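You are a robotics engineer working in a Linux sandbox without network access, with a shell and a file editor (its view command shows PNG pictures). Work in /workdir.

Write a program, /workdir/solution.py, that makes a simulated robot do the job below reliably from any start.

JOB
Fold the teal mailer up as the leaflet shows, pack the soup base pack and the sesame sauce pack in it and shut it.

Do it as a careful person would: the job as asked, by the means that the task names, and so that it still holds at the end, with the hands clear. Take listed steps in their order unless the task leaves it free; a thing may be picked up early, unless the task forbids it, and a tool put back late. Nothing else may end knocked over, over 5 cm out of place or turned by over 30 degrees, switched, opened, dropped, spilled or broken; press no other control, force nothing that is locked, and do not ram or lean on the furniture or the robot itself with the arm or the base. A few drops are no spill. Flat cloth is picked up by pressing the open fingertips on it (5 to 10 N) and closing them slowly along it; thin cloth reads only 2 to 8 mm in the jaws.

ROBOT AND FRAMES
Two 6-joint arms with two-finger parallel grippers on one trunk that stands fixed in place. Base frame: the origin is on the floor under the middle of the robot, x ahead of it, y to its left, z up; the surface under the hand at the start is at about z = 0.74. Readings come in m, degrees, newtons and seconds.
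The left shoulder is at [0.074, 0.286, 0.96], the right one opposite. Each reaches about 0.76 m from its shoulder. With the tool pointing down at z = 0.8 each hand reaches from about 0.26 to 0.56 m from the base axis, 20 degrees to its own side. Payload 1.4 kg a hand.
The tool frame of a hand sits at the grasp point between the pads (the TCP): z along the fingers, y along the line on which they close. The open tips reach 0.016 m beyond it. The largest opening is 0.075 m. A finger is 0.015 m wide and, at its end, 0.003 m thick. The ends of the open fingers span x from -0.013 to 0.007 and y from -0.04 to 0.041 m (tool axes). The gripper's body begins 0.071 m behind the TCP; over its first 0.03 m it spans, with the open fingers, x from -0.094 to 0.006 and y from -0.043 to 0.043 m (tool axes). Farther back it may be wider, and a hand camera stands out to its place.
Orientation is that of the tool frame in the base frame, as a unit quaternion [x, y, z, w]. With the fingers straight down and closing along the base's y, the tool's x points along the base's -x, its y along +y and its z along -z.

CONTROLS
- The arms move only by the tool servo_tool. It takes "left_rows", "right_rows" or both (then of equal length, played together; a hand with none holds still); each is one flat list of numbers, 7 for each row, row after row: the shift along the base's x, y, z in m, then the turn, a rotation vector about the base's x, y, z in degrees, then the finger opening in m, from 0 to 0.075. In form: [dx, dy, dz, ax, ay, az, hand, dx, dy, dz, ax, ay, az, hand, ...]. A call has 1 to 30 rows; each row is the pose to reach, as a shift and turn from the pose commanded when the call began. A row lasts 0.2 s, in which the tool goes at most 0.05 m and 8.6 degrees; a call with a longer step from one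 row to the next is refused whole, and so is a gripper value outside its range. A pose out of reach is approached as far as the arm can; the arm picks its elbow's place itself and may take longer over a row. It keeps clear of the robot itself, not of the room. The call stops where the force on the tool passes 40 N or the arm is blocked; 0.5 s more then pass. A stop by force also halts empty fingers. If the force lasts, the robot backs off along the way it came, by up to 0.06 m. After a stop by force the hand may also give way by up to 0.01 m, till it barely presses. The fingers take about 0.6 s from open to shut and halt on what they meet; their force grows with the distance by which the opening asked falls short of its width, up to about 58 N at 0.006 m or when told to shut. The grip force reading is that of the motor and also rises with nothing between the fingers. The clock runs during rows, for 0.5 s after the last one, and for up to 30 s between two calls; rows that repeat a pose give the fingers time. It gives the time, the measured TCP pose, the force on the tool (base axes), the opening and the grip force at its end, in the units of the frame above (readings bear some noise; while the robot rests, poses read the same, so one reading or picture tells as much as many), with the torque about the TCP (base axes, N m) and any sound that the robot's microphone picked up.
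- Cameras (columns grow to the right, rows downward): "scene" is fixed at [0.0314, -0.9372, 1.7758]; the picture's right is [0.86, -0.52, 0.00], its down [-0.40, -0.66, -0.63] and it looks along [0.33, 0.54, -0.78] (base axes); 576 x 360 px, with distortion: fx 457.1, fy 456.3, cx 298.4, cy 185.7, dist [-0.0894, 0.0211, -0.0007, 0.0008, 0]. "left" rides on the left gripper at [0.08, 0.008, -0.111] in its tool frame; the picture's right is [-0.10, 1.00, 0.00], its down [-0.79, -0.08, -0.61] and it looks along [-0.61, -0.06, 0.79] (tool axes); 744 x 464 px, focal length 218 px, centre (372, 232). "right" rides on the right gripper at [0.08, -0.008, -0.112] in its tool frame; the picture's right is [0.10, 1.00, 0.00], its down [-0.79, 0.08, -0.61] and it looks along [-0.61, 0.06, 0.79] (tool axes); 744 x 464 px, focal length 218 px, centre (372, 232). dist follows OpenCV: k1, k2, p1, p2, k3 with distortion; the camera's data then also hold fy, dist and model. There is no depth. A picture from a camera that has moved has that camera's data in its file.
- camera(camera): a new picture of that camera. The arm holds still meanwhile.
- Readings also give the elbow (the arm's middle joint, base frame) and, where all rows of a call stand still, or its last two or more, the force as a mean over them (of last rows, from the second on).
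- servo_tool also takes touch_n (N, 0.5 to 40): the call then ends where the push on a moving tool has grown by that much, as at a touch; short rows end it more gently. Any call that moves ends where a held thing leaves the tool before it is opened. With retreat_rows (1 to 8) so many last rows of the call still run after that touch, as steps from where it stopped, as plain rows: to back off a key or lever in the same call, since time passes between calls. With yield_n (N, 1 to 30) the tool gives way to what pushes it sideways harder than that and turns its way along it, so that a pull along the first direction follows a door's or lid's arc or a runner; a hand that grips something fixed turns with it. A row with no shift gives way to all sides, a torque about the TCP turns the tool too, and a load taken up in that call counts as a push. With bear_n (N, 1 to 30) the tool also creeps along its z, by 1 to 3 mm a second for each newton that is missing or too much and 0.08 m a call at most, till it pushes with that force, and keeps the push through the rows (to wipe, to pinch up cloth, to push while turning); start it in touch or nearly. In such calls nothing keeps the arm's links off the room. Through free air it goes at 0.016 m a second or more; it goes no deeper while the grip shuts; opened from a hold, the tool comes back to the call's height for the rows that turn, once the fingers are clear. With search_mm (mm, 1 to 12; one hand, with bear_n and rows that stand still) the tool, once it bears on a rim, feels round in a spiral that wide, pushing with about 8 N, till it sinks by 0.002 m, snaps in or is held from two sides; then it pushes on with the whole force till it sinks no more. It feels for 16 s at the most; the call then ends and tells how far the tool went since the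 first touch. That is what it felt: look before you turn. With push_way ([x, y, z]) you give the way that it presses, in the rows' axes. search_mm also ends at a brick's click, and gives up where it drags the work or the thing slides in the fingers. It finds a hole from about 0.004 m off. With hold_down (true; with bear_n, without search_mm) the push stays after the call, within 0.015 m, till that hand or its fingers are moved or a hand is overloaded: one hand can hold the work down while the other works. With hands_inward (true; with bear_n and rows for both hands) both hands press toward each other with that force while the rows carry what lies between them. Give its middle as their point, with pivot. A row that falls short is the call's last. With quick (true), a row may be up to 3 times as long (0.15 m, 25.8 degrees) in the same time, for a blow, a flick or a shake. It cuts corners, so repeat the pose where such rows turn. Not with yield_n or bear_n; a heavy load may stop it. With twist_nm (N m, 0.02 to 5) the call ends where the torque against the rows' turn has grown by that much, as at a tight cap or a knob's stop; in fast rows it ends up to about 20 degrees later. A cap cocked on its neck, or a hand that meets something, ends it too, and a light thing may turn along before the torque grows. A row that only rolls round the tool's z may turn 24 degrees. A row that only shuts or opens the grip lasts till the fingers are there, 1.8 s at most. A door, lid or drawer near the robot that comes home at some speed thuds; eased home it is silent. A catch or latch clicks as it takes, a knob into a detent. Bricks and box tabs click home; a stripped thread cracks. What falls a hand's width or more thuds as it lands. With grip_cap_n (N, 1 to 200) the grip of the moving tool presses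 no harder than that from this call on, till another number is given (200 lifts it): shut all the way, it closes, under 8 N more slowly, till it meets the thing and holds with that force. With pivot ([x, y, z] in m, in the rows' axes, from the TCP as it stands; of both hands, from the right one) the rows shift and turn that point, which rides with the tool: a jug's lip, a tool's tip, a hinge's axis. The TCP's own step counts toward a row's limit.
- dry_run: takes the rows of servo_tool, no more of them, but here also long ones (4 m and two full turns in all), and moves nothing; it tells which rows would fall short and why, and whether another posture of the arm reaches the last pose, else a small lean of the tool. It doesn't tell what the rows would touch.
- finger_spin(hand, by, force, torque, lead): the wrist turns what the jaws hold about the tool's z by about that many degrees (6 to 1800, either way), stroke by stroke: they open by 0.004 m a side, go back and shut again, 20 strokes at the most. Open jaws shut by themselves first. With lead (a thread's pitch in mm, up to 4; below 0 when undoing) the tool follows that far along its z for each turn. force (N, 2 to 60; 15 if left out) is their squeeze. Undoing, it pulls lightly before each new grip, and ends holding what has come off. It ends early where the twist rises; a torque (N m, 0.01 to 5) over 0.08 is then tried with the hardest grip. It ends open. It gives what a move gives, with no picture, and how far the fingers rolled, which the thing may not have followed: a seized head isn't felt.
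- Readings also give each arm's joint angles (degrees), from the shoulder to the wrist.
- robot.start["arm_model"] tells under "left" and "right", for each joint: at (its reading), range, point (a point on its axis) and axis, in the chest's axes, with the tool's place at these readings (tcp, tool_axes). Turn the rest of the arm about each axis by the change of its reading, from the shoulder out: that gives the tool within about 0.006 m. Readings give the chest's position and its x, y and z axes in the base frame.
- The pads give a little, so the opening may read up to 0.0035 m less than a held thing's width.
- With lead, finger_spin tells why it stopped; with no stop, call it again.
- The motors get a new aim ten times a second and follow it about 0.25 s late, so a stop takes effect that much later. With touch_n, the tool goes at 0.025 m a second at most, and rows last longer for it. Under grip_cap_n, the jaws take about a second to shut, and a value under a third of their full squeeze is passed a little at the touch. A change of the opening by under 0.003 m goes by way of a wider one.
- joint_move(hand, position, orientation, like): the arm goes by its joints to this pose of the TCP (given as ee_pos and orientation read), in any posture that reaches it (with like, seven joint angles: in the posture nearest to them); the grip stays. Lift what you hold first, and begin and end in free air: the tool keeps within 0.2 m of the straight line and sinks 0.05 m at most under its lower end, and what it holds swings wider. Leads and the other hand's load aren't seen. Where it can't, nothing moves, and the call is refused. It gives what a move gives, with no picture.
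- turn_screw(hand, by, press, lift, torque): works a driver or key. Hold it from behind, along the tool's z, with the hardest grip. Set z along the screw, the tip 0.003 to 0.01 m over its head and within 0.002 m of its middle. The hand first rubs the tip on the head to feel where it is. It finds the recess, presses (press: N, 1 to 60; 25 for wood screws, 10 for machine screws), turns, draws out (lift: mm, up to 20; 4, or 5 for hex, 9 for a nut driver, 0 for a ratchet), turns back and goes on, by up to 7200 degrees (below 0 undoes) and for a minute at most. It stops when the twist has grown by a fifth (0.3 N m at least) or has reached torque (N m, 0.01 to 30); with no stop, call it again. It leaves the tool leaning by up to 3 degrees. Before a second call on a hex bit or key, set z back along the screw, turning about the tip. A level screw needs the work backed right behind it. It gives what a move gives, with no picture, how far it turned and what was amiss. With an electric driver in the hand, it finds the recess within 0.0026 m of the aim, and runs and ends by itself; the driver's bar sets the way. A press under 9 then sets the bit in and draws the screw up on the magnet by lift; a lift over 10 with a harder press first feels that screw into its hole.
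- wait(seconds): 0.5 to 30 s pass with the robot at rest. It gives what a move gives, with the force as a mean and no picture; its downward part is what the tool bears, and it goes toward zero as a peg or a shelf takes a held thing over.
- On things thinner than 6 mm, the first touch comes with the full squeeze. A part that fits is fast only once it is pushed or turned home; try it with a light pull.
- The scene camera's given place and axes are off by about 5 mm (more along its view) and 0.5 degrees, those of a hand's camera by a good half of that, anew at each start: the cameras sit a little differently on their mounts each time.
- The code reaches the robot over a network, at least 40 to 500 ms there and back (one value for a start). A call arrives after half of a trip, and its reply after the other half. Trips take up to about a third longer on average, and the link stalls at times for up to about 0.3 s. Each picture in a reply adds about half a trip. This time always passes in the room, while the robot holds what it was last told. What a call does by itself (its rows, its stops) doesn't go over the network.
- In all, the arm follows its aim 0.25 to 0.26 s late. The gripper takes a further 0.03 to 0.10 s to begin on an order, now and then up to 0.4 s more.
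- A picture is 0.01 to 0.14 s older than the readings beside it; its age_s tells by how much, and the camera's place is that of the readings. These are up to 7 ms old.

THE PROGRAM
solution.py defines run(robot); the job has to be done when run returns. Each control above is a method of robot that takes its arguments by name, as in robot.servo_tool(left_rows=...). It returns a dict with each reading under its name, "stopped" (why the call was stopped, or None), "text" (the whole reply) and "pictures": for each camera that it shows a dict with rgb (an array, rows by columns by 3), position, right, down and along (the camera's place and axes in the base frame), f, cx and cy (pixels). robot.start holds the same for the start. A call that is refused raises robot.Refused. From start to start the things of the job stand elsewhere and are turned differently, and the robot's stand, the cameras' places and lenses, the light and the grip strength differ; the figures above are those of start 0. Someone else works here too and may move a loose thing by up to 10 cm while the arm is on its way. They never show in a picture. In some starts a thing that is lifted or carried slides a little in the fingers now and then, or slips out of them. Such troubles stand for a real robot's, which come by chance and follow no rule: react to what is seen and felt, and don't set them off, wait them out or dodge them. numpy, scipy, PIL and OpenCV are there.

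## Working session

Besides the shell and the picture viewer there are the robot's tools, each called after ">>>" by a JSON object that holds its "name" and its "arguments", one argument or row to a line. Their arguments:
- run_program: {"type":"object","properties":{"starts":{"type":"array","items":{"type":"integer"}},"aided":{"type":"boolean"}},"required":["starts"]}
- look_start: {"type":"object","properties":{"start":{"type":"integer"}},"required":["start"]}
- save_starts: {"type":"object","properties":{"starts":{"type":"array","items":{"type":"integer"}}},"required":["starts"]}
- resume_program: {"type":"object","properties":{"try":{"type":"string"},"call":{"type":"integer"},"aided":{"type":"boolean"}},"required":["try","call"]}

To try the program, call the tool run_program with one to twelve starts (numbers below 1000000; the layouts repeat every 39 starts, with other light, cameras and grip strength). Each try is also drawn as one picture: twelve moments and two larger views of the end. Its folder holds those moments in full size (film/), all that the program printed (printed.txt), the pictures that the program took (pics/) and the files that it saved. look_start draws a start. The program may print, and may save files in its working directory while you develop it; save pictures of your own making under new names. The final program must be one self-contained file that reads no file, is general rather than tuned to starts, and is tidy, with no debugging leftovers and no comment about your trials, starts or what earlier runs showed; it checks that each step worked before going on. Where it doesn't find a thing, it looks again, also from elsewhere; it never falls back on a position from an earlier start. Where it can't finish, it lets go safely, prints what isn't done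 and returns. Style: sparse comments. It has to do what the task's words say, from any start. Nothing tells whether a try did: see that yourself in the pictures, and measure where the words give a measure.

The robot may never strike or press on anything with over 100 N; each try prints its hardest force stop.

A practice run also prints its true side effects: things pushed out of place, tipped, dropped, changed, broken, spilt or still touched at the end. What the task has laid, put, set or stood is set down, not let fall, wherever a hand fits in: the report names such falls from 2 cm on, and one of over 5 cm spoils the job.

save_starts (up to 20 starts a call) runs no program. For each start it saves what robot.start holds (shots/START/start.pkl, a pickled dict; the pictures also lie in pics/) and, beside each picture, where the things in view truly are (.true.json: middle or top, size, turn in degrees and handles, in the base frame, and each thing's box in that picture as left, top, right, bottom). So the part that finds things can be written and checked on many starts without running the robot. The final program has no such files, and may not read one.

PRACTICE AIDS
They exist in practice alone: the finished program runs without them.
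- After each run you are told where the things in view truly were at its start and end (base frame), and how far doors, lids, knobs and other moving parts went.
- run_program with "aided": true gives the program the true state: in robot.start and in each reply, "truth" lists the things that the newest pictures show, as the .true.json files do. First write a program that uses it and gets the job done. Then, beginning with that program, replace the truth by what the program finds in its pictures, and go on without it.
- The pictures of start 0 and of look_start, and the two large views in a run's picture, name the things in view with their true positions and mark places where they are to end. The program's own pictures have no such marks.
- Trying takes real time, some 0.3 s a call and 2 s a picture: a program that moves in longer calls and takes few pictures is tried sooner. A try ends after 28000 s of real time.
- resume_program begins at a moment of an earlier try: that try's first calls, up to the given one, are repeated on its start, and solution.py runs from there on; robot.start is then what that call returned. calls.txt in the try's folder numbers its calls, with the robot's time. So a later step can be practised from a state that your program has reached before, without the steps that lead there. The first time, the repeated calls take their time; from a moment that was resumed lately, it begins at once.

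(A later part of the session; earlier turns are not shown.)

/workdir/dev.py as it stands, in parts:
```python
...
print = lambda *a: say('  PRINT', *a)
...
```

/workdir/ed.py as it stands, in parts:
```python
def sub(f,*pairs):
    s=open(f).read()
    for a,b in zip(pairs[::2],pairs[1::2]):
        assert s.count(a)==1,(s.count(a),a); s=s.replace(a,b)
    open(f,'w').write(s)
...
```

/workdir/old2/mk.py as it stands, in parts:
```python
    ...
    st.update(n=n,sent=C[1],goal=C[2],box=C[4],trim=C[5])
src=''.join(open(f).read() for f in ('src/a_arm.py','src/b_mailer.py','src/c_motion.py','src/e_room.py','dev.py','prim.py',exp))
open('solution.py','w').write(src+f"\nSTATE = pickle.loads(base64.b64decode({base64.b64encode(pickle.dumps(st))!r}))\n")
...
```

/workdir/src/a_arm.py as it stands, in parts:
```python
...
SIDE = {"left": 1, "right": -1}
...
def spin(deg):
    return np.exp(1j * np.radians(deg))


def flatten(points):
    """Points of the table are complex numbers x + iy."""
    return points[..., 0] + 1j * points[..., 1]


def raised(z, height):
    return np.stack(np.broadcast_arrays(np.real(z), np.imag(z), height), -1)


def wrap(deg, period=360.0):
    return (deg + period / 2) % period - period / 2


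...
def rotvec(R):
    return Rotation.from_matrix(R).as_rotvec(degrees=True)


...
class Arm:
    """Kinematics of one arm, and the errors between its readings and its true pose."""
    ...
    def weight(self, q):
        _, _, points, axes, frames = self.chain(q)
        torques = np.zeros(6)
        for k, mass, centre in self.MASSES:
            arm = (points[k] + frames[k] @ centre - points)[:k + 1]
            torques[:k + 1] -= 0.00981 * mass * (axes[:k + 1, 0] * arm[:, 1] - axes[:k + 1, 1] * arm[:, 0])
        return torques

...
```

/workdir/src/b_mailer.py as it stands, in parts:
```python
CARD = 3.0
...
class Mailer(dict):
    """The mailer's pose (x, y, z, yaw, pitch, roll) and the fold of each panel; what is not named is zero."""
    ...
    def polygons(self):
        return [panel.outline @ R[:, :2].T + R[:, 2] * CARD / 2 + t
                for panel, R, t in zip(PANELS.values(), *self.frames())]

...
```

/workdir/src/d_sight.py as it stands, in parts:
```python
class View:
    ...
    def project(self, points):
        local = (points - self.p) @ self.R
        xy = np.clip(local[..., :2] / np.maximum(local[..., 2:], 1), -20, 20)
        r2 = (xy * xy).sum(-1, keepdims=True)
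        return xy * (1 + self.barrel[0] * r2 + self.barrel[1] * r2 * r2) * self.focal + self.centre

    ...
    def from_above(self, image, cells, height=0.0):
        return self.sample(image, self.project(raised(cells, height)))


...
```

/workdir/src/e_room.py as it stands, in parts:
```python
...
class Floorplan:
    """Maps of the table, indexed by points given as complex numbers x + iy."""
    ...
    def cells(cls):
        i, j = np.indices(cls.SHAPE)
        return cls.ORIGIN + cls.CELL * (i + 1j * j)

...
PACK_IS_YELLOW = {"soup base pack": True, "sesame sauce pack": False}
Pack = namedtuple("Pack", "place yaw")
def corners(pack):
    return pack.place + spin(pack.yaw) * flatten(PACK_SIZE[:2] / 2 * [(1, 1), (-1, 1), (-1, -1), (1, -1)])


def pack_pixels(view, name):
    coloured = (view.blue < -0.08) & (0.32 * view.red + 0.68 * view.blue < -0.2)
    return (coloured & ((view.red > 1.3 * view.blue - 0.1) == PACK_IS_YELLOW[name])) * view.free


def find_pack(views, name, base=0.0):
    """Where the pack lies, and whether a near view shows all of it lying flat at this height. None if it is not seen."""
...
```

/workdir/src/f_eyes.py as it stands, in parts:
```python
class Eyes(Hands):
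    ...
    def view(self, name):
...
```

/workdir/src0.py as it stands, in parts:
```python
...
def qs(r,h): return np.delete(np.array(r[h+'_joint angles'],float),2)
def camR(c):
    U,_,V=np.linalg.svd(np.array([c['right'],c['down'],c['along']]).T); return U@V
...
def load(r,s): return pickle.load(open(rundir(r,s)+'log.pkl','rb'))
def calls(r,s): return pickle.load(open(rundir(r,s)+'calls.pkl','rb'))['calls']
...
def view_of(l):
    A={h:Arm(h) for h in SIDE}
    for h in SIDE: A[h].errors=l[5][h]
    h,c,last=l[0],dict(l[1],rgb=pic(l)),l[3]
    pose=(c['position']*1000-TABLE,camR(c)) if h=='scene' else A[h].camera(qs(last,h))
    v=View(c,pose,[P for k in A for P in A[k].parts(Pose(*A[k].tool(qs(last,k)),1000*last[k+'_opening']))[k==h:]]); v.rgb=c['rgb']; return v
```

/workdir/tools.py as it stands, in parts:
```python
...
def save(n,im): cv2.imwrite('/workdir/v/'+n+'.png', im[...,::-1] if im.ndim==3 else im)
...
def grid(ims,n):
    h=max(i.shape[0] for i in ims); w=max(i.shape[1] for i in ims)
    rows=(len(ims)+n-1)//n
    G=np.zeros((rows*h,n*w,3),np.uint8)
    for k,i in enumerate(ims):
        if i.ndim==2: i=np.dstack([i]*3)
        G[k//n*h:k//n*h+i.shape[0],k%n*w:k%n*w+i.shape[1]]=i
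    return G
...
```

```bash
cd /workdir && cat dev.py src0.py ed.py tools.py tr.py pk.py faults.py
```

```text
import base64, pickle, traceback, zlib, time as _time
np.set_printoptions(suppress=True, precision=1, linewidth=200)
LOG, LOOKS, SNAPS, CALLS = [], [], [], []
def say(*a, **k):
    with open('log.txt', 'a') as f: f.write(' '.join(map(str, a)) + '\n')
print = lambda *a: say('  PRINT', *a)
NAMES = {'front wall': 'front', 'back wall': 'back', 'lid': 'lid', 'tuck flap': 'tuck'}
for w, m in (('right', '+'), ('left', '-')): NAMES.update({f'{w} front ear': 'front ear' + m, f'{w} back ear': 'back ear' + m, f'{w} lid wing': 'wing' + m, f'{w} outer wall': 'outer' + m, f'{w} wall top': 'top' + m, f'{w} inner wall': 'inner' + m})
def short(k): return ''.join(w[0] for w in k.split()) + k[-1] if ' ' in k else k[0] + k[-1] if k[-1] in '+-' else k[:2]
def true_state(things):
    T = {t['name']: t for t in things or []}; m = Mailer()
    if 'teal mailer' in T:
        t = T['teal mailer']; A = [(0, 0)]; Bb = [t['centre'][:2]]
        for n, xy in (('back wall', (0, 51.5)), ('front wall', (0, -51.5)), ('left outer wall', (-88.5, 0)), ('right outer wall', (88.5, 0))):
            if 'teal mailer ' + n in T: A.append(xy); Bb.append(T['teal mailer ' + n]['pivot'][:2])
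        A = [(x, 51.5 + (y - 51.5) * cos(t['tilt'])) for x, y in A]
        a = np.array(A) @ [1, 1j]; c = np.array(Bb) @ [1000, 1000j]
        z = ((c - c.mean()) * np.conj(a - a.mean())).sum() + (3300 if t['tilt'] < 4 else 1) * np.exp(1j * np.radians(t['yaw'])); z /= abs(z); o = c.mean() - z * a.mean()
        m.update(x=o.real, y=o.imag, yaw=np.angle(z, deg=True), tilt=t['tilt'], floor=t['tilt'] * (t['tilt'] > 3))
    for n, t in T.items():
        if n[12:] in NAMES and 'now' in t: m[NAMES[n[12:]]] = t['now']
    return m, {n[:4]: (round(1000 * t['centre'][0]), round(1000 * t['centre'][1]), round(1000 * t['centre'][2] - 740), round(t['yaw']), t['tilt']) for n, t in T.items() if n.endswith('pack') and 'goal' not in n}
class Spy:
    def __init__(s, robot): s.r = robot; s.start = robot.start; s.Refused = robot.Refused; s.last = robot.start; s.n = STATE.get('n', 0); s.truth = robot.start.get('truth')
    def __getattr__(s, name):
        def call(**kw):
            s.n += 1; r = getattr(s.r, name)(**kw); s.truth = r.get('truth')
            if name == 'camera':
                c = dict(r['pictures'][kw['camera']]); c['rgb'] = cv2.imencode('.png', np.asarray(c['rgb'], np.uint8))[1]
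                LOG.append([kw['camera'], c, s.truth, {k: v for k, v in s.last.items() if k not in ('pictures', 'truth', 'text')}, s.n])
            elif name != 'dry_run':
                s.last = r
                extra = [l for l in r['text'].split('\n') if l and not l.startswith(('time', 'left_', 'right_', 'chest', 'stops so far', 'left joints', 'right joints'))]
                if extra: say('  !!', s.n, str(extra)[:230])
            return r
        return call
class Quit(Exception): pass
class Dev(Job):
    def send(s, batch, options):
        ok = Job.send(s, batch, options)
        import sys; f = sys._getframe(1); chain = []
        while f and len(chain) < 2:
            if f.f_code.co_name not in ('move', 'go', 'grip', 'wrapped', 'carry'): chain.append(f'{f.f_code.co_name}:{f.f_lineno}')
            f = f.f_back
        CALLS.append(dict(n=s.robot.n, at=chain, hands=list(batch), goal={k: tuple(v) for k, v in s.goal.items()}, pose={k: tuple(s.pose(k)) for k in SIDE}, reply={k: v for k, v in s.reply.items() if k not in ('pictures', 'truth')}, truth=[dict(t) for t in true_state(s.robot.truth)], mailer=dict(s.mailer), gauge=s.__dict__.get('gauge')))
        return ok
    def view(s, name):
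        v = Job.view(s, name); LOG[-1].append({h: a.errors.copy() for h, a in s.arms.items()}); return v
    def look(s, ranges, pairs=2):
        k, before, t0 = len(LOG), dict(s.mailer), _time.process_time(); fit = s.tracker.fit; got = []
        s.tracker.fit = lambda *a, **kw: (got.append(fit(*a, **kw)), got[-1])[1]
        try: Job.look(s, ranges, pairs)
        finally:
            del s.tracker.fit
            T, P = true_state([t for l in LOG[k:] for t in l[2] or []]); m = s.mailer
            if 'x' in T:
                if s.__dict__.get('gauged') != len(s.rounds):
                    g = spin(m['yaw'] - T['yaw']); s.gauge = complex(m['x'], m['y']) - g * complex(T['x'], T['y']), g; s.gauged = len(s.rounds)
                    say('  gauge %.1f %.1f %.1f' % (m['x'] - T['x'], m['y'] - T['y'], m['yaw'] - T['yaw']))
                z = s.gauge[0] + s.gauge[1] * complex(T['x'], T['y']); T.update(x=z.real, y=z.imag, yaw=T['yaw'] + np.angle(s.gauge[1], deg=True))
            LOOKS.append(dict(pics=range(k, len(LOG)), before=before, ranges=ranges, fit=dict(m), truth=dict(T), n=s.robot.n, what=s.undone))
            folds = ' '.join(f"{short(k)}={m[k]:.0f}" + (f"({T[k]:.0f})" if k in T and abs(T[k] - m[k]) > 3 else '') for k in PANELS if (abs(m[k]) > 4 or abs(T[k]) > 4) and not (k[-1] in [MARK[x] for x in s.locked] and 'wing' not in k and k not in ranges))
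            err = (m['x'] - T['x'], m['y'] - T['y'], wrap(m['yaw'] - T['yaw'])) if 'x' in T else (0, 0, 0)
            say(f"  look{len(LOOKS) - 1} {s.robot.n} ({m['x']:.0f},{m['y']:.0f},{m['yaw']:.0f})", 'err(%.1f,%.1f,%.1f)' % err if T else '', folds, 'q', *[f'{g[1]:.2f}' for g in got], f"tilt{T['tilt']}" if T['tilt'] else '')
            if OPT.get('rescue') and T and (max(map(abs, err)) > 5 or any(abs(T[k] - m[k]) > 14 for k in ranges if k in T)):
                say('  RESCUE'); T.pop('tilt', 0); s.mailer = m.but(T)
    def adjust(s, rounds):
        e, m = Job.adjust(s, rounds); say('  misfit', len(m), '%.1f %.1f' % (np.median(m), m.max())); return e, m
    def snapshot(s, k):
        d = {n: v for n, v in s.__dict__.items() if n not in ('robot', 'reply', 'tracker', 'arms', 'views', 'table', 'sent', 'goal', 'mailer', 'packs')}; d['rounds'] = [(dict(m), x) for m, x in s.rounds]
        SNAPS.append(pickle.dumps(dict(n=s.robot.n, step=k, d=d, errors={h: a.errors for h, a in s.arms.items()}, table=s.table and {n: np.float16(v) for n, v in s.table.__dict__.items()}, sent={h: tuple(v) for h, v in s.sent.items()}, goal={h: tuple(v) for h, v in s.goal.items()}, mailer=dict(s.mailer), packs={n: tuple(p) for n, p in s.packs.items()})))
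def _wrap(name):
    owner = next(c for c in Job.__mro__ if name in vars(c)); inner = vars(owner)[name]
    def wrapped(s_, *a, **k):
        if isinstance(s_, Dev):
            fmt = lambda x: '(' + ','.join(map(fmt, x)) + ')' if isinstance(x, tuple) else fmt((x[0], x[-1])) if isinstance(x, np.ndarray) else x[:5] if isinstance(x, str) else f'{x:.0f}'
            if name not in ('put_down', 'back_off', 'pick'): s_.snapshot(s_.k)
            say(s_.robot.n, f"t{s_.robot.last['time']:.0f}", name, *map(fmt, (*a, *k.values())), true_state(s_.robot.truth)[1] or '' if name in ('pick', 'rake', 'bend_tuck') else '', fmt(s_.packs[a[0]]) if name in ('pick', 'rake') else '')
            key = s_.k, name; COUNT[key] = COUNT.get(key, 0) + 1
            if COUNT[key] > dict(shove=20, pick=8, put_down=8, rake=4, back_off=5).get(name, OPT.get('tries', 2)) or s_.robot.last['time'] - T0[0] > OPT.get('limit', 9999): say('QUIT'); raise Quit
        return inner(s_, *a, **k)
    setattr(owner, name, wrapped)
COUNT, T0 = {}, [0]
for _n in 'calibrate pick put_down rake shove drag raise_front crease_front raise_back fold_ears roll_side pack_in bend_tuck bend_wing shut_lid back_off'.split(): _wrap(_n)
def run(robot):
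    robot = Spy(robot)
    try:
        if 'left_ee_pos' not in robot.start: robot.start = robot.wait(seconds=0.5)
        if robot.start['time'] == 0: STATE.clear()
        b = Dev(robot); b.k = 0; T0[0] = robot.start['time']
        if STATE:
            b.__dict__.update(STATE['d']); b.mailer = Mailer(STATE['mailer']); b.rounds = [(Mailer(m), x) for m, x in b.rounds]; b.packs = {n: Pack(*p) for n, p in STATE['packs'].items()}
            for h in SIDE: b.arms[h].errors = STATE['errors'][h]; b.sent[h] = Pose(*STATE['sent'][h]); b.goal[h] = Pose(*STATE['goal'][h])
            if STATE['table']: b.table = Floorplan.__new__(Floorplan); b.table.__dict__.update({n: np.float32(v) for n, v in STATE['table'].items()})
        if 'main' in globals(): main(b)
        for k, step in list(enumerate(b.steps()))[STATE.get('step', 0):OPT.get('stop')]:
            b.k = k; step()
        say('DONE', robot.n, 'time', robot.last['time'], 'cpu %.0f' % _time.process_time())
    except Quit: pass
    except Failed as e: say('FAILED', robot.n, b.undone, e)
    except Exception: say('EXC', *[l.strip()[:170] + '\n' for l in traceback.format_exc().split('\n') if l.strip(' ~^')][-9:])
    finally: pickle.dump(dict(log=LOG, looks=LOOKS), open('log.pkl', 'wb')); pickle.dump(dict(snaps=SNAPS, calls=CALLS), open('calls.pkl', 'wb'))
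import glob,pickle,time,sys
from tools import save,grid,lab,start,truth
for _f in sorted(glob.glob('/workdir/src/*.py')): exec(compile(open(_f).read(),_f,'exec'))
np.set_printoptions(suppress=True,precision=2,linewidth=200)
def qs(r,h): return np.delete(np.array(r[h+'_joint angles'],float),2)
def camR(c):
    U,_,V=np.linalg.svd(np.array([c['right'],c['down'],c['along']]).T); return U@V
def mkview(A,h,r,last):
    c=r['pictures'][h]
    pose=(c['position']*1000-TABLE,camR(c)) if h=='scene' else A[h].camera(qs(last,h))
    v=View(c,pose,[P for k in A for P in A[k].parts(Pose(*A[k].tool(qs(last,k)),1000*last[k+'_opening']))[k==h:]]); v.rgb=c['rgb']; return v
NAMES={'front wall':'front','back wall':'back','lid':'lid','tuck flap':'tuck'}
for w,m in (('right','+'),('left','-')): NAMES.update({f'{w} front ear':'front ear'+m,f'{w} back ear':'back ear'+m,f'{w} lid wing':'wing'+m,f'{w} outer wall':'outer'+m,f'{w} wall top':'top'+m,f'{w} inner wall':'inner'+m})
def true_mailer(T,old={}):
    m=Mailer(old)
    for t in T or []:
        if t['name']=='teal mailer': m.update(x=t['centre'][0]*1000,y=t['centre'][1]*1000,yaw=t['yaw'])
        elif t['name'][12:] in NAMES and 'now' in t: m[NAMES[t['name'][12:]]]=t['now']
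    return m
def draw(T,v,m,crop=True,k=2):
    im=cv2.resize(np.clip(v.rgb*(0.5+0.8*v.free[...,None]),0,255).astype(np.uint8),None,fx=k,fy=k)
    i,uv,n,L=T.edges(v,m)
    for p,c in zip(uv,T.crease[i]): cv2.circle(im,tuple(((p+.5)*k*16-8).astype(int).tolist()),16,(255,255,0) if c else (255,0,0),-1,cv2.LINE_AA,4)
    if crop and len(uv):
        a=np.maximum((uv.min(0)-20)*k,0).astype(int); b=((uv.max(0)+20)*k).astype(int); im=im[a[1]:b[1],a[0]:b[0]]
        f=min(1.3,520/im.shape[1],420/im.shape[0]); im=cv2.resize(im,None,fx=f,fy=f,interpolation=cv2.INTER_AREA)
    return im[::-1,::-1]
def rundir(r,s): return f'/workdir/runs/{int(r):03d}_start{s}/'
def load(r,s): return pickle.load(open(rundir(r,s)+'log.pkl','rb'))
def calls(r,s): return pickle.load(open(rundir(r,s)+'calls.pkl','rb'))['calls']
def pic(l): return cv2.imdecode(l[1]['rgb'],1)
def view_of(l):
    A={h:Arm(h) for h in SIDE}
    for h in SIDE: A[h].errors=l[5][h]
    h,c,last=l[0],dict(l[1],rgb=pic(l)),l[3]
    pose=(c['position']*1000-TABLE,camR(c)) if h=='scene' else A[h].camera(qs(last,h))
    v=View(c,pose,[P for k in A for P in A[k].parts(Pose(*A[k].tool(qs(last,k)),1000*last[k+'_opening']))[k==h:]]); v.rgb=c['rgb']; return v
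def sub(f,*pairs):
    s=open(f).read()
    for a,b in zip(pairs[::2],pairs[1::2]):
        assert s.count(a)==1,(s.count(a),a); s=s.replace(a,b)
    open(f,'w').write(s)
def cut(f,a,b,new):
    s=open(f).read(); i=s.index(a); j=s.index(b,i+1) if b else len(s); open(f,'w').write(s[:i]+new+s[j:])
import pickle, json, numpy as np, cv2
def start(s): return pickle.load(open(f'/workdir/shots/{s}/start.pkl','rb'))
def truth(s):
    T={}
    for c in ['scene','left','right']:
        for t in json.load(open(f'/workdir/shots/{s}/pics/000_{c}.true.json'))['things']: T[t['name']]=t
    return T
def save(n,im): cv2.imwrite('/workdir/v/'+n+'.png', im[...,::-1] if im.ndim==3 else im)
def load(p): return cv2.imread(p)[...,::-1].copy()
def grid(ims,n):
    h=max(i.shape[0] for i in ims); w=max(i.shape[1] for i in ims)
    rows=(len(ims)+n-1)//n
    G=np.zeros((rows*h,n*w,3),np.uint8)
    for k,i in enumerate(ims):
        if i.ndim==2: i=np.dstack([i]*3)
        G[k//n*h:k//n*h+i.shape[0],k%n*w:k%n*w+i.shape[1]]=i
    return G
def lab(im,t):
    im=np.ascontiguousarray(im); cv2.putText(im,str(t),(4,16),0,0.55,(255,255,0),1,cv2.LINE_AA); return im
def rays(c, uv):
    uv=np.asarray(uv,float).reshape(-1,1,2)
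    K=np.array([[c['f'],0,c['cx']],[0,c.get('fy',c['f']),c['cy']],[0,0,1]])
    n=cv2.undistortPoints(uv,K,np.array(c.get('dist',np.zeros(5)),float)).reshape(-1,2)
    return n[:,:1]*np.array(c['right'])+n[:,1:]*np.array(c['down'])+np.array(c['along'])
def hit(c,uv,z):
    d=rays(c,uv); return np.array(c['position'])+d*((z-c['position'][2])/d[:,2:])
def tri(obs):
    A=0;b=0
    for c,uv in obs:
        d=rays(c,uv)[0]; d/=np.linalg.norm(d); M=np.eye(3)-np.outer(d,d); A=A+M; b=b+M@c['position']
    return np.linalg.solve(A,b)
def proj(c,P):
    Q=(np.asarray(P)-c['position'])@np.array([c['right'],c['down'],c['along']]).T
    x,y=Q[...,0]/Q[...,2],Q[...,1]/Q[...,2]
    if 'dist' in c:
        k1,k2,p1,p2,k3=c['dist']; r=x*x+y*y; g=1+k1*r+k2*r*r+k3*r**3
        x,y=x*g+2*p1*x*y+p2*(r+2*x*x),y*g+p1*(r+2*y*y)+2*p2*x*y
    return np.stack([x*c['f']+c['cx'],y*c.get('fy',c['f'])+c['cy']],-1)
"""tr.py RUN START FROM TO: trace of calls in the box frame"""
from src0 import *
r,s,a,b=map(int,sys.argv[1:5])
def short(k): return ''.join(w[0] for w in k.split()) + k[-1] if ' ' in k else k[0] + k[-1] if k[-1] in '+-' else k[:2]
f=lambda v:','.join(f'{x:.0f}' for x in v); last={}
for c in calls(r,s):
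    if a<=c['n']<=b:
        B,o=Mailer(c['mailer']).frame(); out=[]; T=dict(c['truth'][0])
        for h in c['hands']:
            G,P=Pose(*c['goal'][h]),Pose(*c['pose'][h]); tip=lambda P:B.T@(P.p+P.R@TIP-o)
            out.append(f"{h[0]}({f(tip(P))}) m({f(tip(P)-tip(G))}) F({f(B.T@c['reply'][h+'_wrist_force'])}) o{P.opening:.0f}")
        if 'x' in T and c['gauge']:
            z=c['gauge'][0]+c['gauge'][1]*complex(T['x'],T['y']); d=B.T@(vec(z.real,z.imag,0)-o); T.update(x=d[0],y=d[1],yaw=wrap(T['yaw']+np.angle(c['gauge'][1],deg=True)-c['mailer']['yaw']))
        ch={k:v for k,v in T.items() if abs(v-last.get(k,0))>1.8}; last.update(ch)
        print(c['n'],c['at'][0].split(':')[0][:7],*out,'|',*[f'{short(k)}={v:.0f}' for k,v in ch.items()],c['truth'][1] if len(sys.argv)>5 else '')
"""collects the close looks at packs"""
from src0 import *
import re,os
out=[]
for d in sorted(glob.glob('runs/07[3-9]*')+glob.glob('runs/08*')):
    r,s=map(int,re.findall(r'\d+',d))
    if not os.path.exists(d+'/calls.pkl'): continue
    D=load(r,s); picks=[(int(m[1]),m[2]) for m in re.finditer(r'(?m)^(\d+) t\d+ (?:pick|put_down) (\w+)',open(d+'/log.txt').read())]
    for n,w in picks:
        l=next((l for l in D['log'] if l[4]>n),None); name=[k for k in PACK_IS_YELLOW if k.startswith(w)][0]
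        if l and l[4]<n+7 and any(t['name']==name for t in l[2] or []): out.append((r,s,name,l))
pickle.dump(out,open('packs.pkl','wb')); print(len(out))

def fault(s): return round(s.robot.start['left_ee_pos'][0] * 1e4) % 7
_miss = Job.miss
def miss(s, name):
    import sys; f = sys._getframe(1)
    if fault(s) in (2, 3) and f.f_code.co_name == 'shut_lid' and s.goal[name].p[2] < 110 and 'B' not in COUNT:
        COUNT['B'] = 1; say('  FAULT lid', _miss(s, name).round()); return vec(0, 0, 20)
    return _miss(s, name)
Dev.miss = miss
def seat_tab(s, side, y):
    if fault(s) == (side < 0) and 'A' not in COUNT:
        COUNT['A'] = 1; say('  FAULT tab'); return False
    return Job.seat_tab(s, side, y)
Dev.seat_tab = seat_tab
```

```bash
cd /workdir && cat dry.py | head -80; ./lb 76 55 76 44
```

```text
"""Kinematic dry run with perfect vision, with an audit of transit moves."""
from src0 import *
import os
old=open('old2/dev.py').read(); exec(old[old.index('def cloud'):old.index('def audit')]+old[old.index('def balls'):old.index('def mark')]+old[old.index('def panel_gap'):])
from scipy.spatial.distance import cdist
class R0:
    class Refused(Exception): pass
    start=start(0)
class Dry(Job):
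    audit=True
    def __init__(s): Job.__init__(s,R0); s.low={}; s.rows_=0; s.ncalls=0
    def send(s,batch,options):
        f=sys._getframe(1); chain=[]
        while f and len(chain)<2:
            if f.f_code.co_name not in ('move','go','grip','carry'): chain.append(f.f_code.co_name)
            f=f.f_back
        n=len(next(iter(batch.values()))); s.rows_+=n; s.ncalls+=1; s.heard='click'
        key=s.undone[:14]+':'+'<'.join(chain)
        def low(k,v,lim):
            if v<lim: L=s.low.setdefault(key,{}); L[k]=min(L.get(k,999),round(v))
        for i in range(n):
            for h in batch: s.sent[h],s.goal[h]=batch[h][i]
            if not s.audit: continue
            K={h:balls(s.arms[h],s.arms[h].solve(*s.goal[h][:2]),s.goal[h].opening) for h in SIDE}; B,o=s.mailer.frame()
            for h in batch:
                X,r=K[h]; low(h[0]+'slack',s.arms[h].slack(s.arms[h].aim(s.goal[h])),1); low(h[0]+'x',(X[:,0]-r)[X[:,2]-r<135].min(initial=999),178)
                if chain[0] in ('enter','park','survey','pack_in','pick') and s.mailer['front']:
                    for k,v in panel_gap((X-o)@B,s.mailer,PANELS,r).items(): low(h[0]+':'+k,v,14)
            (X,r),(Y,t)=K.values(); low('gap',(cdist(X,Y)-r[:,None]-t).min(),16)
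        return True
    def settle(s,h): pass
    def miss(s,h): return np.zeros(3)
    def wait(s,t): pass
    def opening(s,h): return {'seat_tab':8,'carry':52}.get(sys._getframe(1).f_code.co_name,2)
    def view(s,h): return None
    def calibrate(s): s.rounds.append(0)
    def back_off(s): raise
def simulate(b,first=1,last=None):
    b.tracker.fit=lambda v,m,r,wide:(m,1)
    def find_pack(views,name,base=0):
        L=sys._getframe(1).f_locals
        if base: return Pack(b.mailer.place()[0],0),name not in b.packs or abs(b.packs[name].place-b.mailer.place()[0])<1
        return L.get('expected') or L.get('place') or raked[name],True
    raked={}; ev=[]; sys.modules["src0"].find_pack=find_pack
    for n in 'pick put_down rake shove'.split():
        def w(*a,n=n):
            if n=='rake': p=b.packs[a[0]]; raked[a[0]]=p._replace(place=p.place-90*spin(b.bearing('left' if p.place.imag>0 else 'right',p.place)))
            ev.append({'pick':lambda:f' {a[1].hand[0]}{a[1].tilt}','put_down':lambda:f'>{a[1].place:.0f}','rake':lambda:' RAKE','shove':lambda:'.'}[n]()); return getattr(Job,n)(b,*a)
        setattr(b,n,w)
    def bp(fold,ideal):
        R=Rehearsal(b,fold,ideal); p=Rehearsal.better_place(R,b.mailer.place()); m=lambda p:R.margins(np.array([p[0]]),np.array([p[1]]))[0]
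        if 'bring' not in b.undone or not p or not ev[-1]=='.': ev.append(f' [{m(b.mailer.place()):.0f}'+(f'>{m(p):.0f}@{p[0]:.0f},{p[1]:.0f}]' if p else ']'))
        return p
    b.better_place=bp; b.park(*SIDE); b.low={}
    try:
        for st in b.steps()[first:last]: st()
    except Failed as e: ev.append(f' FAILED {b.undone} {e}')
    return ''.join(ev)
def setup(s):
    b=Dry(); b.rounds=[0]; T=truth(s%39); new=[d for d in sorted(glob.glob('runs/*')) if int(d[5:8])>=72 and int(d.split('start')[1])%39==s and os.path.exists(d+'/log.txt') and '8 calib' in open(d+'/log.txt').read()[:9]]
    if new:
        D=pickle.load(open(new[-1]+'/log.pkl','rb')); k=D['looks'][0]['pics'][-1]+1; L=D['log'][k:k+5]; views=list(map(view_of,L)); b.mailer=Mailer(D['looks'][0]['fit'])
        for h in SIDE: b.arms[h].errors=L[0][5][h]
    else:
        d=f'runs/070_start{s}/'; L=pickle.load(open(d+'log.pkl','rb')); C=pickle.load(open(d+'cal.pkl','rb')); b.mailer=Mailer(C['mailer'])
        for h in SIDE: b.arms[h].errors=C['errors'][h]
        views=[mkview(b.arms,l[1],l[2],l[3]) for l in L[-5:]]
    b.table=Floorplan(views,b.mailer)
    b.packs={n:Pack(complex(*T[n]['centre'][:2])*1000,T[n]['yaw']) for n in PACK_IS_YELLOW}
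    return b
if __name__=='__main__':
  for s in map(int,sys.argv[2:]):
    b=setup(s); t=time.time(); print(s,simulate(b,1,int(sys.argv[1])),b.ncalls,b.rows_,round(time.time()-t))
    for k,v in b.low.items(): print('   ',k,*[f'{a}={c}' for a,c in v.items()])
start55 8:calibrate 61:pick 76:pick <sesame sauce pack is not where it was> 90:pick <sesame sauce pack is not where it was> 104:pick <sesame sauce pack is not where it was> 118:pick <sesame sauce pack is not where it was> 132:pick <sesame sauce pack is not where it was> 146:pick <sesame sauce pack is not where it was> <QUIT>
start76 8:calibrate 61:pick <soup base pack is not where it was> 74:pick <!! 77 ["right: row 2 (row 2: arm would meet robot's body; short by 0.017 m and 0.0 degrees)"]> <a pose was out of reach> 89:pick <!! 92 ["right: row 2 (row 2: arm would meet robot's body; short by 0.017 m and 0.0 degrees)"]> <a pose was out of reach> 104:pick <!! 107 ["right: row 2 (row 2: arm would meet robot's body; short by 0.021 m and 0.0 degrees)"]> <a pose was out of reach> 119:pick <!! 122 ["right: row 2 (row 2: arm would meet robot's body; short by 0.011 m and 0.0 degrees)"]> <a pose was out of reach> 134:pick <!! 137 ["right: row 2 (row 2: arm would meet robot's body; short by 0.017 m and 0.0 degrees)"]> <a pose was out of reach> <QUIT>
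start44 8:calibrate 61:pick 77:pick 92:pick . . . 137:calibrate 185:front {fr=61 ba=29} 210:crease [L8 (381,-26,-133) e0.5,-0.0,-0.2 fl=27 fr=80 ba=27 fe+=0(-6) fe-=0(-6) q0.82 tilt27] 225:back {fr=80 ba=82} 239:drag 254:ears1 {fe+=89 be+=87} 272:ears-1 <!! 285 ['right forearm leant on something, up to 6 N']> <!! 286 ['right forearm leant on something, up to 5 N']> {fe-=90 be-=87} 293:side1 * {o+=91 t+=75(80) i+=101} 322:side-1 * {o-=93(90) t-=76(80) i-=100} 350:pack_i 350:pick 370:pack_i 370:pick 390:tuck {tu=74} 413:wing1 {w+=88} 439:wing-1 {w-=85} 466:lid <FAULT lid [0. 1. 1.]> <!! 473 ['stopped in row 1 (right hand): held thing left tool; commanded pose is now measured one']> <a flap caught on rim> {li=40} 484:lid {li=53 tu=59} 503:lid 524:lid <QUIT>
```

```bash
cd /workdir && python3 pk.py && cat > pkt.py <<'E'
"""checks find_pack on all close looks, surveys and in-box looks"""
from src0 import *
import re,os
P=pickle.load(open('packs.pkl','rb')); bad=0; errs=[]
for r,s,name,l in P:
    t=[t for t in l[2] if t['name']==name][0]; v=view_of(l); p,whole=find_pack([v],name)
    if t['tilt']>5: continue
    e=abs(p.place-complex(*t['centre'][:2])*1000) if p else 999; a=abs(wrap(p.yaw-t['yaw'],180)) if p else 99
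    errs.append((e,a))
    if not whole or e>12 or a>6: print('close',r,s,name[:4],l[4],whole,round(e),round(a)); bad+=1
print(len(errs),bad,np.percentile(errs,(50,90),axis=0))
n=0
for d in sorted(glob.glob('runs/07[3-9]*')+glob.glob('runs/08*')):
    r,s=map(int,re.findall(r'\d+',d))
    if not os.path.exists(d+'/calls.pkl'): continue
    D=load(r,s)
    for k,L in enumerate(D['looks']):
        if L['what'].startswith('put the'):
            name=L['what'][8:-3]; lev=list(PACK_IS_YELLOW).index(name); V=[view_of(D['log'][i]) for i in L['pics']]
            p,whole=find_pack(V,name,CARD+17*lev); n+=1; off=abs(p.place-complex(L['fit']['x'],L['fit']['y'])) if p else 999
            if not whole or off>20: print('box',r,s,k,name,whole,round(off))
print(n)
E
time python3 pkt.py
```

```text
214
close 73 11 soup 75 False 18 87
close 73 11 sesa 112 True 13 1
close 73 11 soup 381 True 13 0
close 73 11 soup 401 True 14 0
close 73 19 soup 66 True 15 3
close 73 19 soup 78 True 27 2
close 73 19 sesa 92 True 25 2
close 73 19 soup 434 True 24 2
close 73 19 sesa 454 True 27 3
close 73 33 soup 87 True 18 1
close 73 38 sesa 90 True 12 1
close 73 6 soup 76 True 21 1
close 73 6 sesa 78 True 14 2
close 73 6 sesa 105 True 19 1
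close 75 41 soup 63 True 17 2
close 75 41 sesa 100 True 17 2
close 75 47 soup 74 True 12 1
close 75 47 sesa 91 True 13 1
close 75 53 sesa 117 True 13 1
close 75 53 sesa 407 True 13 1
close 75 69 sesa 78 True 12 0
close 75 74 soup 63 True 18 2
close 75 74 soup 74 True 12 1
close 75 74 sesa 76 True 16 1
close 75 74 sesa 90 True 13 1
close 75 75 sesa 96 True 17 2
close 75 75 sesa 107 True 21 1
close 75 75 soup 362 True 22 2
close 75 75 sesa 384 True 21 0
close 76 40 soup 77 True 14 0
close 76 44 sesa 79 True 15 1
close 76 44 sesa 107 True 17 1
close 76 44 soup 352 True 16 1
close 76 44 sesa 372 True 17 1
close 76 51 soup 76 True 20 2
close 76 51 sesa 78 True 13 2
close 76 51 soup 363 True 20 1
close 76 51 sesa 383 True 22 1
close 76 55 soup 76 True 20 1
close 76 55 sesa 78 False 25 0
close 76 55 sesa 92 False 999 99
close 76 55 sesa 106 False 19 6
close 76 55 sesa 120 False 999 99
close 76 55 sesa 134 False 999 99
close 76 55 sesa 148 False 8 84
close 76 58 soup 63 True 14 2
close 76 58 soup 75 True 27 2
close 76 58 sesa 89 True 25 2
close 76 58 soup 384 True 25 2
close 76 58 sesa 404 True 27 2
close 76 59 sesa 78 True 12 1
close 76 76 soup 63 False 24 2
214 52 [[ 8.08  0.8 ]
 [18.88  1.93]]
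box 73 11 17 soup base pack True 463
box 73 11 18 soup base pack True 461
box 75 47 19 soup base pack True 348
49
real	0m14.311s
user	0m13.269s
sys	0m1.143s
```

```bash
cd /workdir && python3 - <<'E'
from ed import *
sub('src/e_room.py','''    coloured = (view.blue < -0.08) & (0.32 * view.red + 0.68 * view.blue < -0.2)
''','''    """Both packs are less blue than the table and the mailer; the yellow one is the redder."""
    blue, free = (view.from_above(image, Floorplan.cells()[50:120, 50:176]) for image in (view.blue, view.free))
    table = np.median(np.r_[blue[free > 0.9], np.full(200, 0.05)])
    coloured = (view.blue < table - 0.13) & (0.32 * view.red + 0.68 * view.blue < -0.2)
''')
sub('pkt.py','''    e=abs(p.place-complex(*t['centre'][:2])*1000) if p else 999; a=abs(wrap(p.yaw-t['yaw'],180)) if p else 99
''','''    if (r,s) not in C: C[r,s]=calls(r,s)
    g=[c['gauge'] for c in C[r,s] if c['n']<=l[4]][-1]
    e=abs(p.place-g[0]-g[1]*complex(*t['centre'][:2])*1000) if p else 999; a=abs(wrap(p.yaw-t['yaw']-np.angle(g[1],deg=True),180)) if p else 99
''','bad=0;','bad=0; C={};','e>12 or a>6','e>7 or a>4')
E
python3 pkt.py
```

```text
close 73 11 soup 75 False 26 86
close 73 15 soup 104 True 9 0
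close 75 41 sesa 78 True 9 0
close 75 42 sesa 100 True 7 0
close 75 69 sesa 90 True 10 0
close 76 40 soup 77 True 11 0
close 76 55 sesa 92 True 7 1
close 76 55 sesa 106 True 18 1
close 76 55 sesa 120 True 14 0
close 76 76 soup 63 False 34 0
214 10 [[1.87 0.28]
 [4.82 0.7 ]]
box 73 11 17 soup base pack True 463
box 73 11 18 soup base pack True 461
box 75 47 19 soup base pack True 348
49
```

```bash
cd /workdir && python3 - <<'E'
from src0 import *
P=pickle.load(open('packs.pkl','rb')); ims=[]
for r,s,name,l in P:
    if (r,s) in ((76,55),(76,76),(76,40)) and l[4]<150:
        t=[t for t in l[2] if t['name']==name][0]; v=view_of(l); p,whole=find_pack([v],name)
        g=[c['gauge'] for c in calls(r,s) if c['n']<=l[4]][-1]
        z=g[0]+g[1]*complex(*t['centre'][:2])*1000; A=Arm(l[0]); q=qs(l[3],l[0])
        b=spin(np.angle(z-flatten(A.seat),deg=True))
        print(s,l[4],l[0][0],name[:4],f'{z:.0f}',t['yaw'],f'err(rad,tan) {(p.place-z)/b:.0f}',q.round(),A.weight(q)[3:],round(l[1].get('age_s',0),2))
E
```

```text
40 63 r sesa 534+60j 6.0 err(rad,tan) 0-2j [ 40.  65.  36.  54. 106.  31.] [ 0.56 -0.08 -0.  ] 0.02
40 75 r sesa 398-510j -31.0 err(rad,tan) 3+0j [-31.  16. 122.  13.  91.   0.] [ 0.63 -0.    0.  ] 0.03
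40 77 r soup 444+178j 103.0 err(rad,tan) -7-8j [ 42.  70.  30.  58.  54. -52.] [ 0.51  0.19 -0.  ] 0.04
55 63 r soup 388-35j 74.0 err(rad,tan) -1-2j [ 38.  40.  82.  57.  85. -35.] [ 0.04  0.   -0.  ] 0.03
55 76 r soup 397-582j -41.0 err(rad,tan) 4-1j [-41.  46.  72.  58.  90.   1.] [ 0.06  0.   -0.  ] 0.04
55 78 r sesa 545-32j -96.0 err(rad,tan) 1-4j [ 22.  60.  45.  63.  63. -57.] [ 0.28  0.14 -0.  ] 0.04
55 92 r sesa 545-32j -96.0 err(rad,tan) 6+3j [ 22.  59.  47.  61.  63. -56.] [ 0.3   0.14 -0.  ] 0.02
55 106 r sesa 545-32j -96.0 err(rad,tan) -16-9j [ 21.  64.  38.  68.  62. -60.] [ 0.23  0.14 -0.  ] 0.03
55 120 r sesa 545-32j -96.0 err(rad,tan) 13+7j [ 22.  61.  43.  64.  63. -58.] [ 0.28  0.14 -0.  ] 0.02
55 134 r sesa 545-32j -96.0 err(rad,tan) 4+0j [ 21.  63.  41.  65.  63. -58.] [ 0.26  0.14 -0.  ] 0.03
55 148 r sesa 545-32j -96.0 err(rad,tan) -5-3j [ 22.  63.  40.  67.  62. -60.] [ 0.23  0.14 -0.  ] 0.04
76 63 r soup 240+138j -109.0 err(rad,tan) 34+1j [71. 66. 30. 76. 89.  3.] [ 0.17  0.01 -0.  ] 0.02
76 76 r soup 240+138j -109.0 err(rad,tan) 4+0j [71. 52. 57. 56. 89.  3.] [ 0.33  0.01 -0.  ] 0.04
76 91 r soup 240+138j -109.0 err(rad,tan) 5+1j [70. 52. 57. 56. 89.  3.] [ 0.32  0.01 -0.  ] 0.04
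76 106 r soup 240+138j -109.0 err(rad,tan) 3-0j [70. 52. 58. 56. 89.  2.] [ 0.32  0.01 -0.  ] 0.03
76 121 r soup 240+138j -109.0 err(rad,tan) 4+0j [70. 52. 57. 56. 89.  2.] [ 0.32  0.01 -0.  ] 0.03
76 136 r soup 240+138j -109.0 err(rad,tan) 4+1j [70. 52. 58. 55. 89.  2.] [ 0.33  0.01 -0.  ] 0.05
```

```bash
cd /workdir && python3 - <<'E'
from src0 import *
P=pickle.load(open('packs.pkl','rb')); ims=[]
for r,s,name,l in P:
    if (s,l[4]) in ((55,106),(55,120),(76,63),(40,77)) and r==76:
        t=[t for t in l[2] if t['name']==name][0]; v=view_of(l); p,whole=find_pack([v],name)
        C=[c for c in calls(r,s) if c['n']<=l[4]]; g=C[-1]['gauge']
        z=g[0]+g[1]*complex(*t['centre'][:2])*1000; im=v.rgb.copy()
        for pk,col in ((Pack(z,t['yaw']+np.angle(g[1],deg=True)),(255,0,0)),(p,(0,0,255))):
            cv2.polylines(im,[v.project(raised(corners(pk),17)).round().astype(np.int32)],True,col,1)
        for poly in Mailer(C[-1]['mailer']).polygons(): cv2.polylines(im,[v.project(poly).round().astype(np.int32)],True,(255,255,0),1)
        ims.append(im); h=l[0]; c=l[1]
        R=Rotation.from_quat(l[3][h+'_orientation']).as_matrix()
        print(s,l[4],(c['position']-l[3][h+'_ee_pos'])@R*1000,[ (c['n'],round(c['reply']['time'],1)) for c in C[-3:]])
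save('a',grid(ims,2))
E
```

```text
40 77 [  76.14   -8.54 -112.23] [(73, 135.1), (74, 137.0), (76, 143.0)]
55 106 [  80.05   -8.92 -111.82] [(100, 175.7), (103, 179.6), (105, 183.4)]
55 120 [  85.3    -5.33 -107.66] [(114, 197.3), (117, 201.2), (119, 205.1)]
76 63 [  79.19   -7.36 -113.01] [(57, 83.3), (60, 86.2), (62, 90.6)]
```

View /workdir/v/a.png

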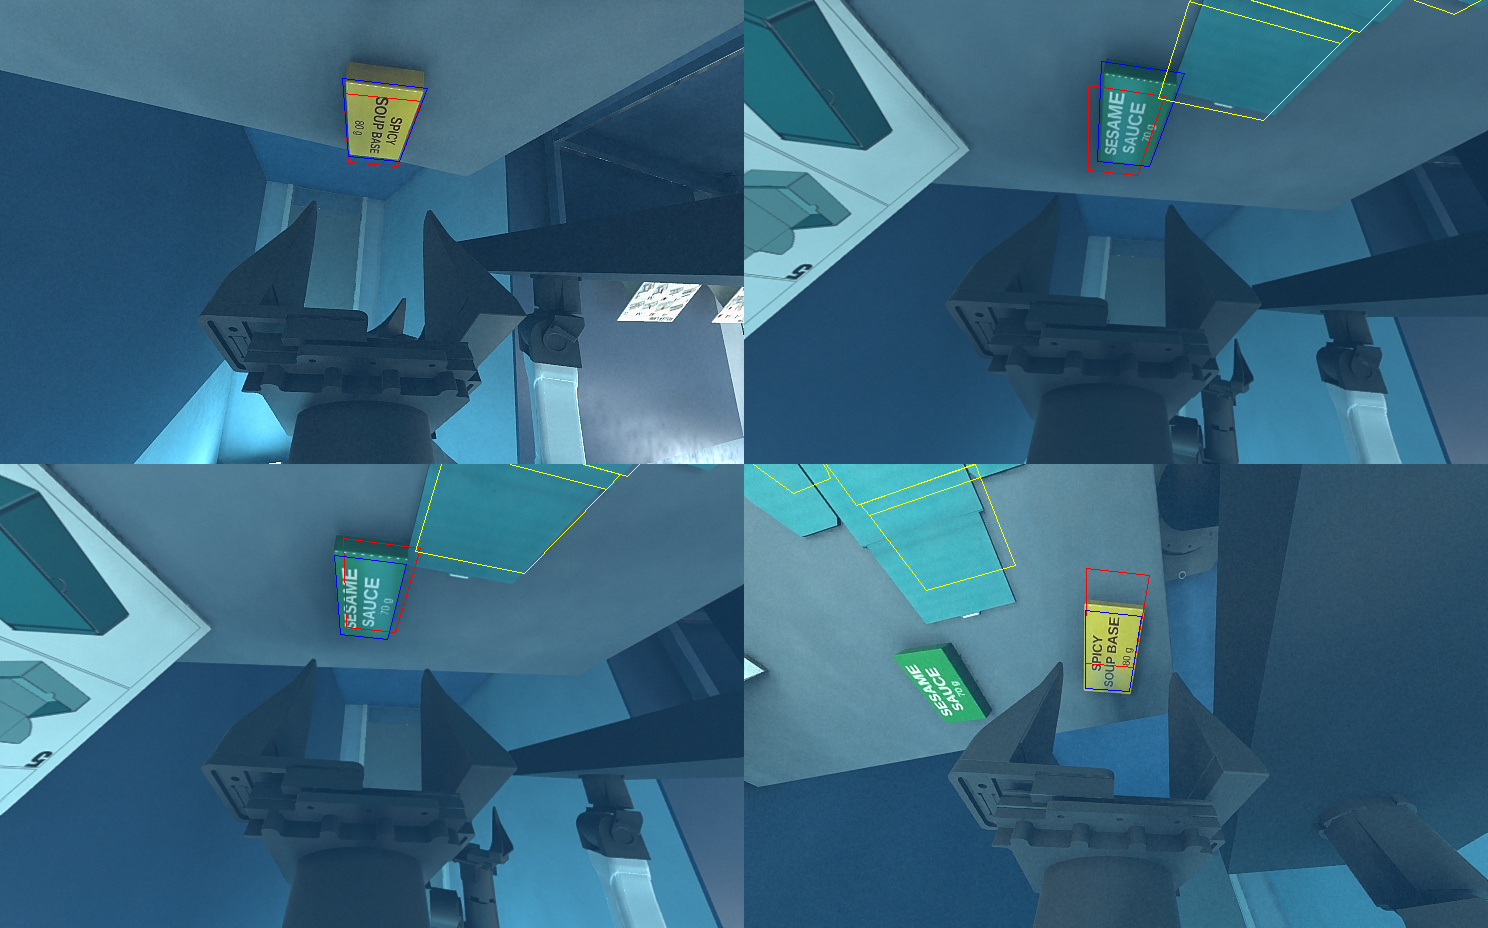

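```bash
cd /workdir && python3 - <<'E'
from src0 import *
import re
rows=[]
for d in sorted(glob.glob('runs/076*')):
    r,s=map(int,re.findall(r'\d+',d)); D=load(r,s); inlook={i for L in D['looks'] for i in L['pics']}
    for h in SIDE:
        X=[]
        for i,l in enumerate(D['log']):
            if l[0]!=h: continue
            c=l[1]; R=Rotation.from_quat(l[3][h+'_orientation']).as_matrix(); A=Arm(h)
            X.append(np.r_[(c['position']-l[3][h+'_ee_pos'])@R*1000-A.mount[0],rotvec(R.T@camR(c)@A.mount[1].T),i in inlook,l[4]])
        X=np.array(X); m=np.median(X[:,:6],0); dp=np.linalg.norm(X[:,:3]-m[:3],axis=1); da=np.linalg.norm(X[:,3:6]-m[3:],axis=1)
        print(s,h[0],m.round(2),len(X),'>0.3:',(dp>0.3).sum(),'>0.6:',(dp>.6).sum(),'in looks',((dp>.6)&(X[:,6]>0)).sum(),[(int(n),round(a,1)) for n,a in zip(X[:,7],dp) if a>1])
E
```

```text
40 l [ 0.09  0.23 -0.01  0.03 -0.03 -0.01] 63 >0.3: 39 >0.6: 8 in looks 3 [(14, np.float64(1.6))]
40 r [ 0.72 -0.    0.18  0.03 -0.05  0.04] 69 >0.3: 48 >0.6: 22 in looks 5 [(31, np.float64(1.2)), (35, np.float64(1.3)), (37, np.float64(1.1)), (49, np.float64(1.3)), (77, np.float64(4.7)), (150, np.float64(1.3)), (152, np.float64(1.6)), (154, np.float64(1.3)), (156, np.float64(1.4)), (226, np.float64(1.6)), (294, np.float64(1.0)), (358, np.float64(1.6))]
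43 l [ 0.35 -0.01  0.21 -0.08  0.07 -0.06] 61 >0.3: 32 >0.6: 9 in looks 1 []
43 r [-0.27 -0.64 -0.09 -0.08  0.04  0.13] 67 >0.3: 57 >0.6: 27 in looks 7 [(31, np.float64(1.8)), (35, np.float64(1.1)), (37, np.float64(1.5)), (39, np.float64(1.6)), (47, np.float64(1.1)), (63, np.float64(1.2)), (152, np.float64(1.2)), (154, np.float64(1.2)), (156, np.float64(1.3)), (158, np.float64(1.2)), (223, np.float64(1.1))]
44 l [ 0.06  0.22 -0.   -0.01  0.   -0.08] 66 >0.3: 41 >0.6: 10 in looks 3 [(14, np.float64(1.5)), (79, np.float64(1.8))]
44 r [0.66 0.1  0.24 0.   0.02 0.08] 70 >0.3: 48 >0.6: 25 in looks 5 [(31, np.float64(1.3)), (33, np.float64(1.5)), (37, np.float64(1.2)), (39, np.float64(1.1)), (45, np.float64(1.1)), (160, np.float64(1.2)), (162, np.float64(1.0)), (164, np.float64(1.5)), (166, np.float64(1.1)), (350, np.float64(1.3))]
46 l [-0.13  0.25  0.11  0.02  0.   -0.07] 66 >0.3: 38 >0.6: 10 in looks 1 [(18, np.float64(1.0)), (171, np.float64(1.3)), (531, np.float64(1.1))]
46 r [ 0.44  0.34  0.43  0.01 -0.    0.05] 71 >0.3: 53 >0.6: 30 in looks 7 [(63, np.float64(1.1)), (83, np.float64(1.2)), (178, np.float64(1.2)), (182, np.float64(1.1)), (186, np.float64(1.1)), (196, np.float64(1.0))]
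49 l [-0.13  0.17  0.1   0.08  0.08 -0.07] 65 >0.3: 42 >0.6: 10 in looks 4 [(79, np.float64(1.3))]
49 r [0.42 0.44 0.54 0.08 0.04 0.14] 69 >0.3: 59 >0.6: 24 in looks 6 [(35, np.float64(1.0)), (63, np.float64(1.9)), (171, np.float64(1.4)), (173, np.float64(1.1)), (175, np.float64(1.6)), (187, np.float64(1.0)), (388, np.float64(1.1))]
51 l [-0.16  0.16  0.15  0.01 -0.03 -0.02] 73 >0.3: 48 >0.6: 12 in looks 5 [(14, np.float64(1.4))]
51 r [ 0.38  0.38  0.54  0.01 -0.04  0.04] 79 >0.3: 62 >0.6: 27 in looks 6 [(35, np.float64(1.3)), (39, np.float64(1.2)), (43, np.float64(1.0)), (45, np.float64(1.1)), (47, np.float64(1.2)), (49, np.float64(1.3)), (78, np.float64(1.2)), (153, np.float64(1.1)), (157, np.float64(1.7)), (301, np.float64(1.1)), (383, np.float64(1.5))]
52 l [-0.29  0.03  0.29  0.04  0.02  0.01] 67 >0.3: 47 >0.6: 10 in looks 3 []
52 r [-0.36  0.44  0.75  0.03 -0.06  0.12] 73 >0.3: 59 >0.6: 24 in looks 4 [(39, np.float64(1.3)), (47, np.float64(1.1)), (49, np.float64(1.4)), (77, np.float64(1.8)), (90, np.float64(1.8)), (139, np.float64(1.3)), (147, np.float64(1.0)), (151, np.float64(1.1)), (153, np.float64(1.2)), (341, np.float64(1.6)), (364, np.float64(1.7))]
55 l [ 0.35  0.18  0.05 -0.04  0.01 -0.02] 25 >0.3: 15 >0.6: 7 in looks 0 [(55, np.float64(1.3))]
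55 r [ 0.5  -0.65  0.3  -0.06 -0.05  0.11] 33 >0.3: 29 >0.6: 21 in looks 1 [(31, np.float64(1.2)), (33, np.float64(1.4)), (43, np.float64(1.5)), (47, np.float64(1.1)), (49, np.float64(1.7)), (78, np.float64(1.3)), (92, np.float64(3.7)), (120, np.float64(6.8)), (134, np.float64(2.2)), (148, np.float64(1.5))]
57 l [-0.1   0.35  0.07  0.06  0.04 -0.07] 63 >0.3: 41 >0.6: 15 in looks 5 [(10, np.float64(1.3)), (118, np.float64(1.0))]
57 r [0.9  0.4  0.48 0.05 0.02 0.13] 69 >0.3: 57 >0.6: 29 in looks 7 [(31, np.float64(1.5)), (33, np.float64(1.1)), (35, np.float64(2.0)), (37, np.float64(1.5)), (39, np.float64(1.3)), (43, np.float64(1.2)), (45, np.float64(1.3)), (47, np.float64(1.5)), (49, np.float64(1.1)), (76, np.float64(1.1)), (90, np.float64(1.2)), (135, np.float64(1.4)), (137, np.float64(1.5)), (139, np.float64(1.6)), (145, np.float64(1.6)), (153, np.float64(1.2))]
58 l [ 0.36 -0.07  0.25 -0.06  0.02  0.01] 66 >0.3: 41 >0.6: 16 in looks 4 [(14, np.float64(1.1)), (151, np.float64(1.0)), (159, np.float64(1.6)), (167, np.float64(8.3)), (269, np.float64(1.8)), (324, np.float64(1.3))]
58 r [-0.2  -0.79 -0.01 -0.06 -0.03  0.13] 72 >0.3: 62 >0.6: 32 in looks 6 [(31, np.float64(1.3)), (35, np.float64(1.3)), (37, np.float64(1.3)), (39, np.float64(1.1)), (45, np.float64(1.2)), (49, np.float64(1.0)), (63, np.float64(1.0)), (103, np.float64(1.1)), (172, np.float64(1.7)), (174, np.float64(1.4)), (176, np.float64(1.9)), (178, np.float64(1.5)), (384, np.float64(1.1)), (404, np.float64(1.4))]
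59 l [ 0.03  0.19  0.18  0.05 -0.04 -0.08] 63 >0.3: 39 >0.6: 7 in looks 1 []
59 r [ 0.54  0.28  0.38  0.05 -0.01  0.02] 69 >0.3: 54 >0.6: 27 in looks 6 [(31, np.float64(1.0)), (33, np.float64(1.4)), (37, np.float64(1.1)), (45, np.float64(1.3)), (167, np.float64(1.3)), (171, np.float64(1.7)), (175, np.float64(1.1))]
76 l [-0.17  0.11  0.22 -0.04 -0.1  -0.12] 25 >0.3: 11 >0.6: 4 in looks 0 []
76 r [ 0.23  0.63  0.28 -0.   -0.09 -0.  ] 31 >0.3: 28 >0.6: 19 in looks 1 [(31, np.float64(1.2)), (33, np.float64(1.1)), (37, np.float64(1.1)), (41, np.float64(1.1)), (43, np.float64(1.2)), (53, np.float64(1.6)), (63, np.float64(2.0)), (136, np.float64(1.1))]
```

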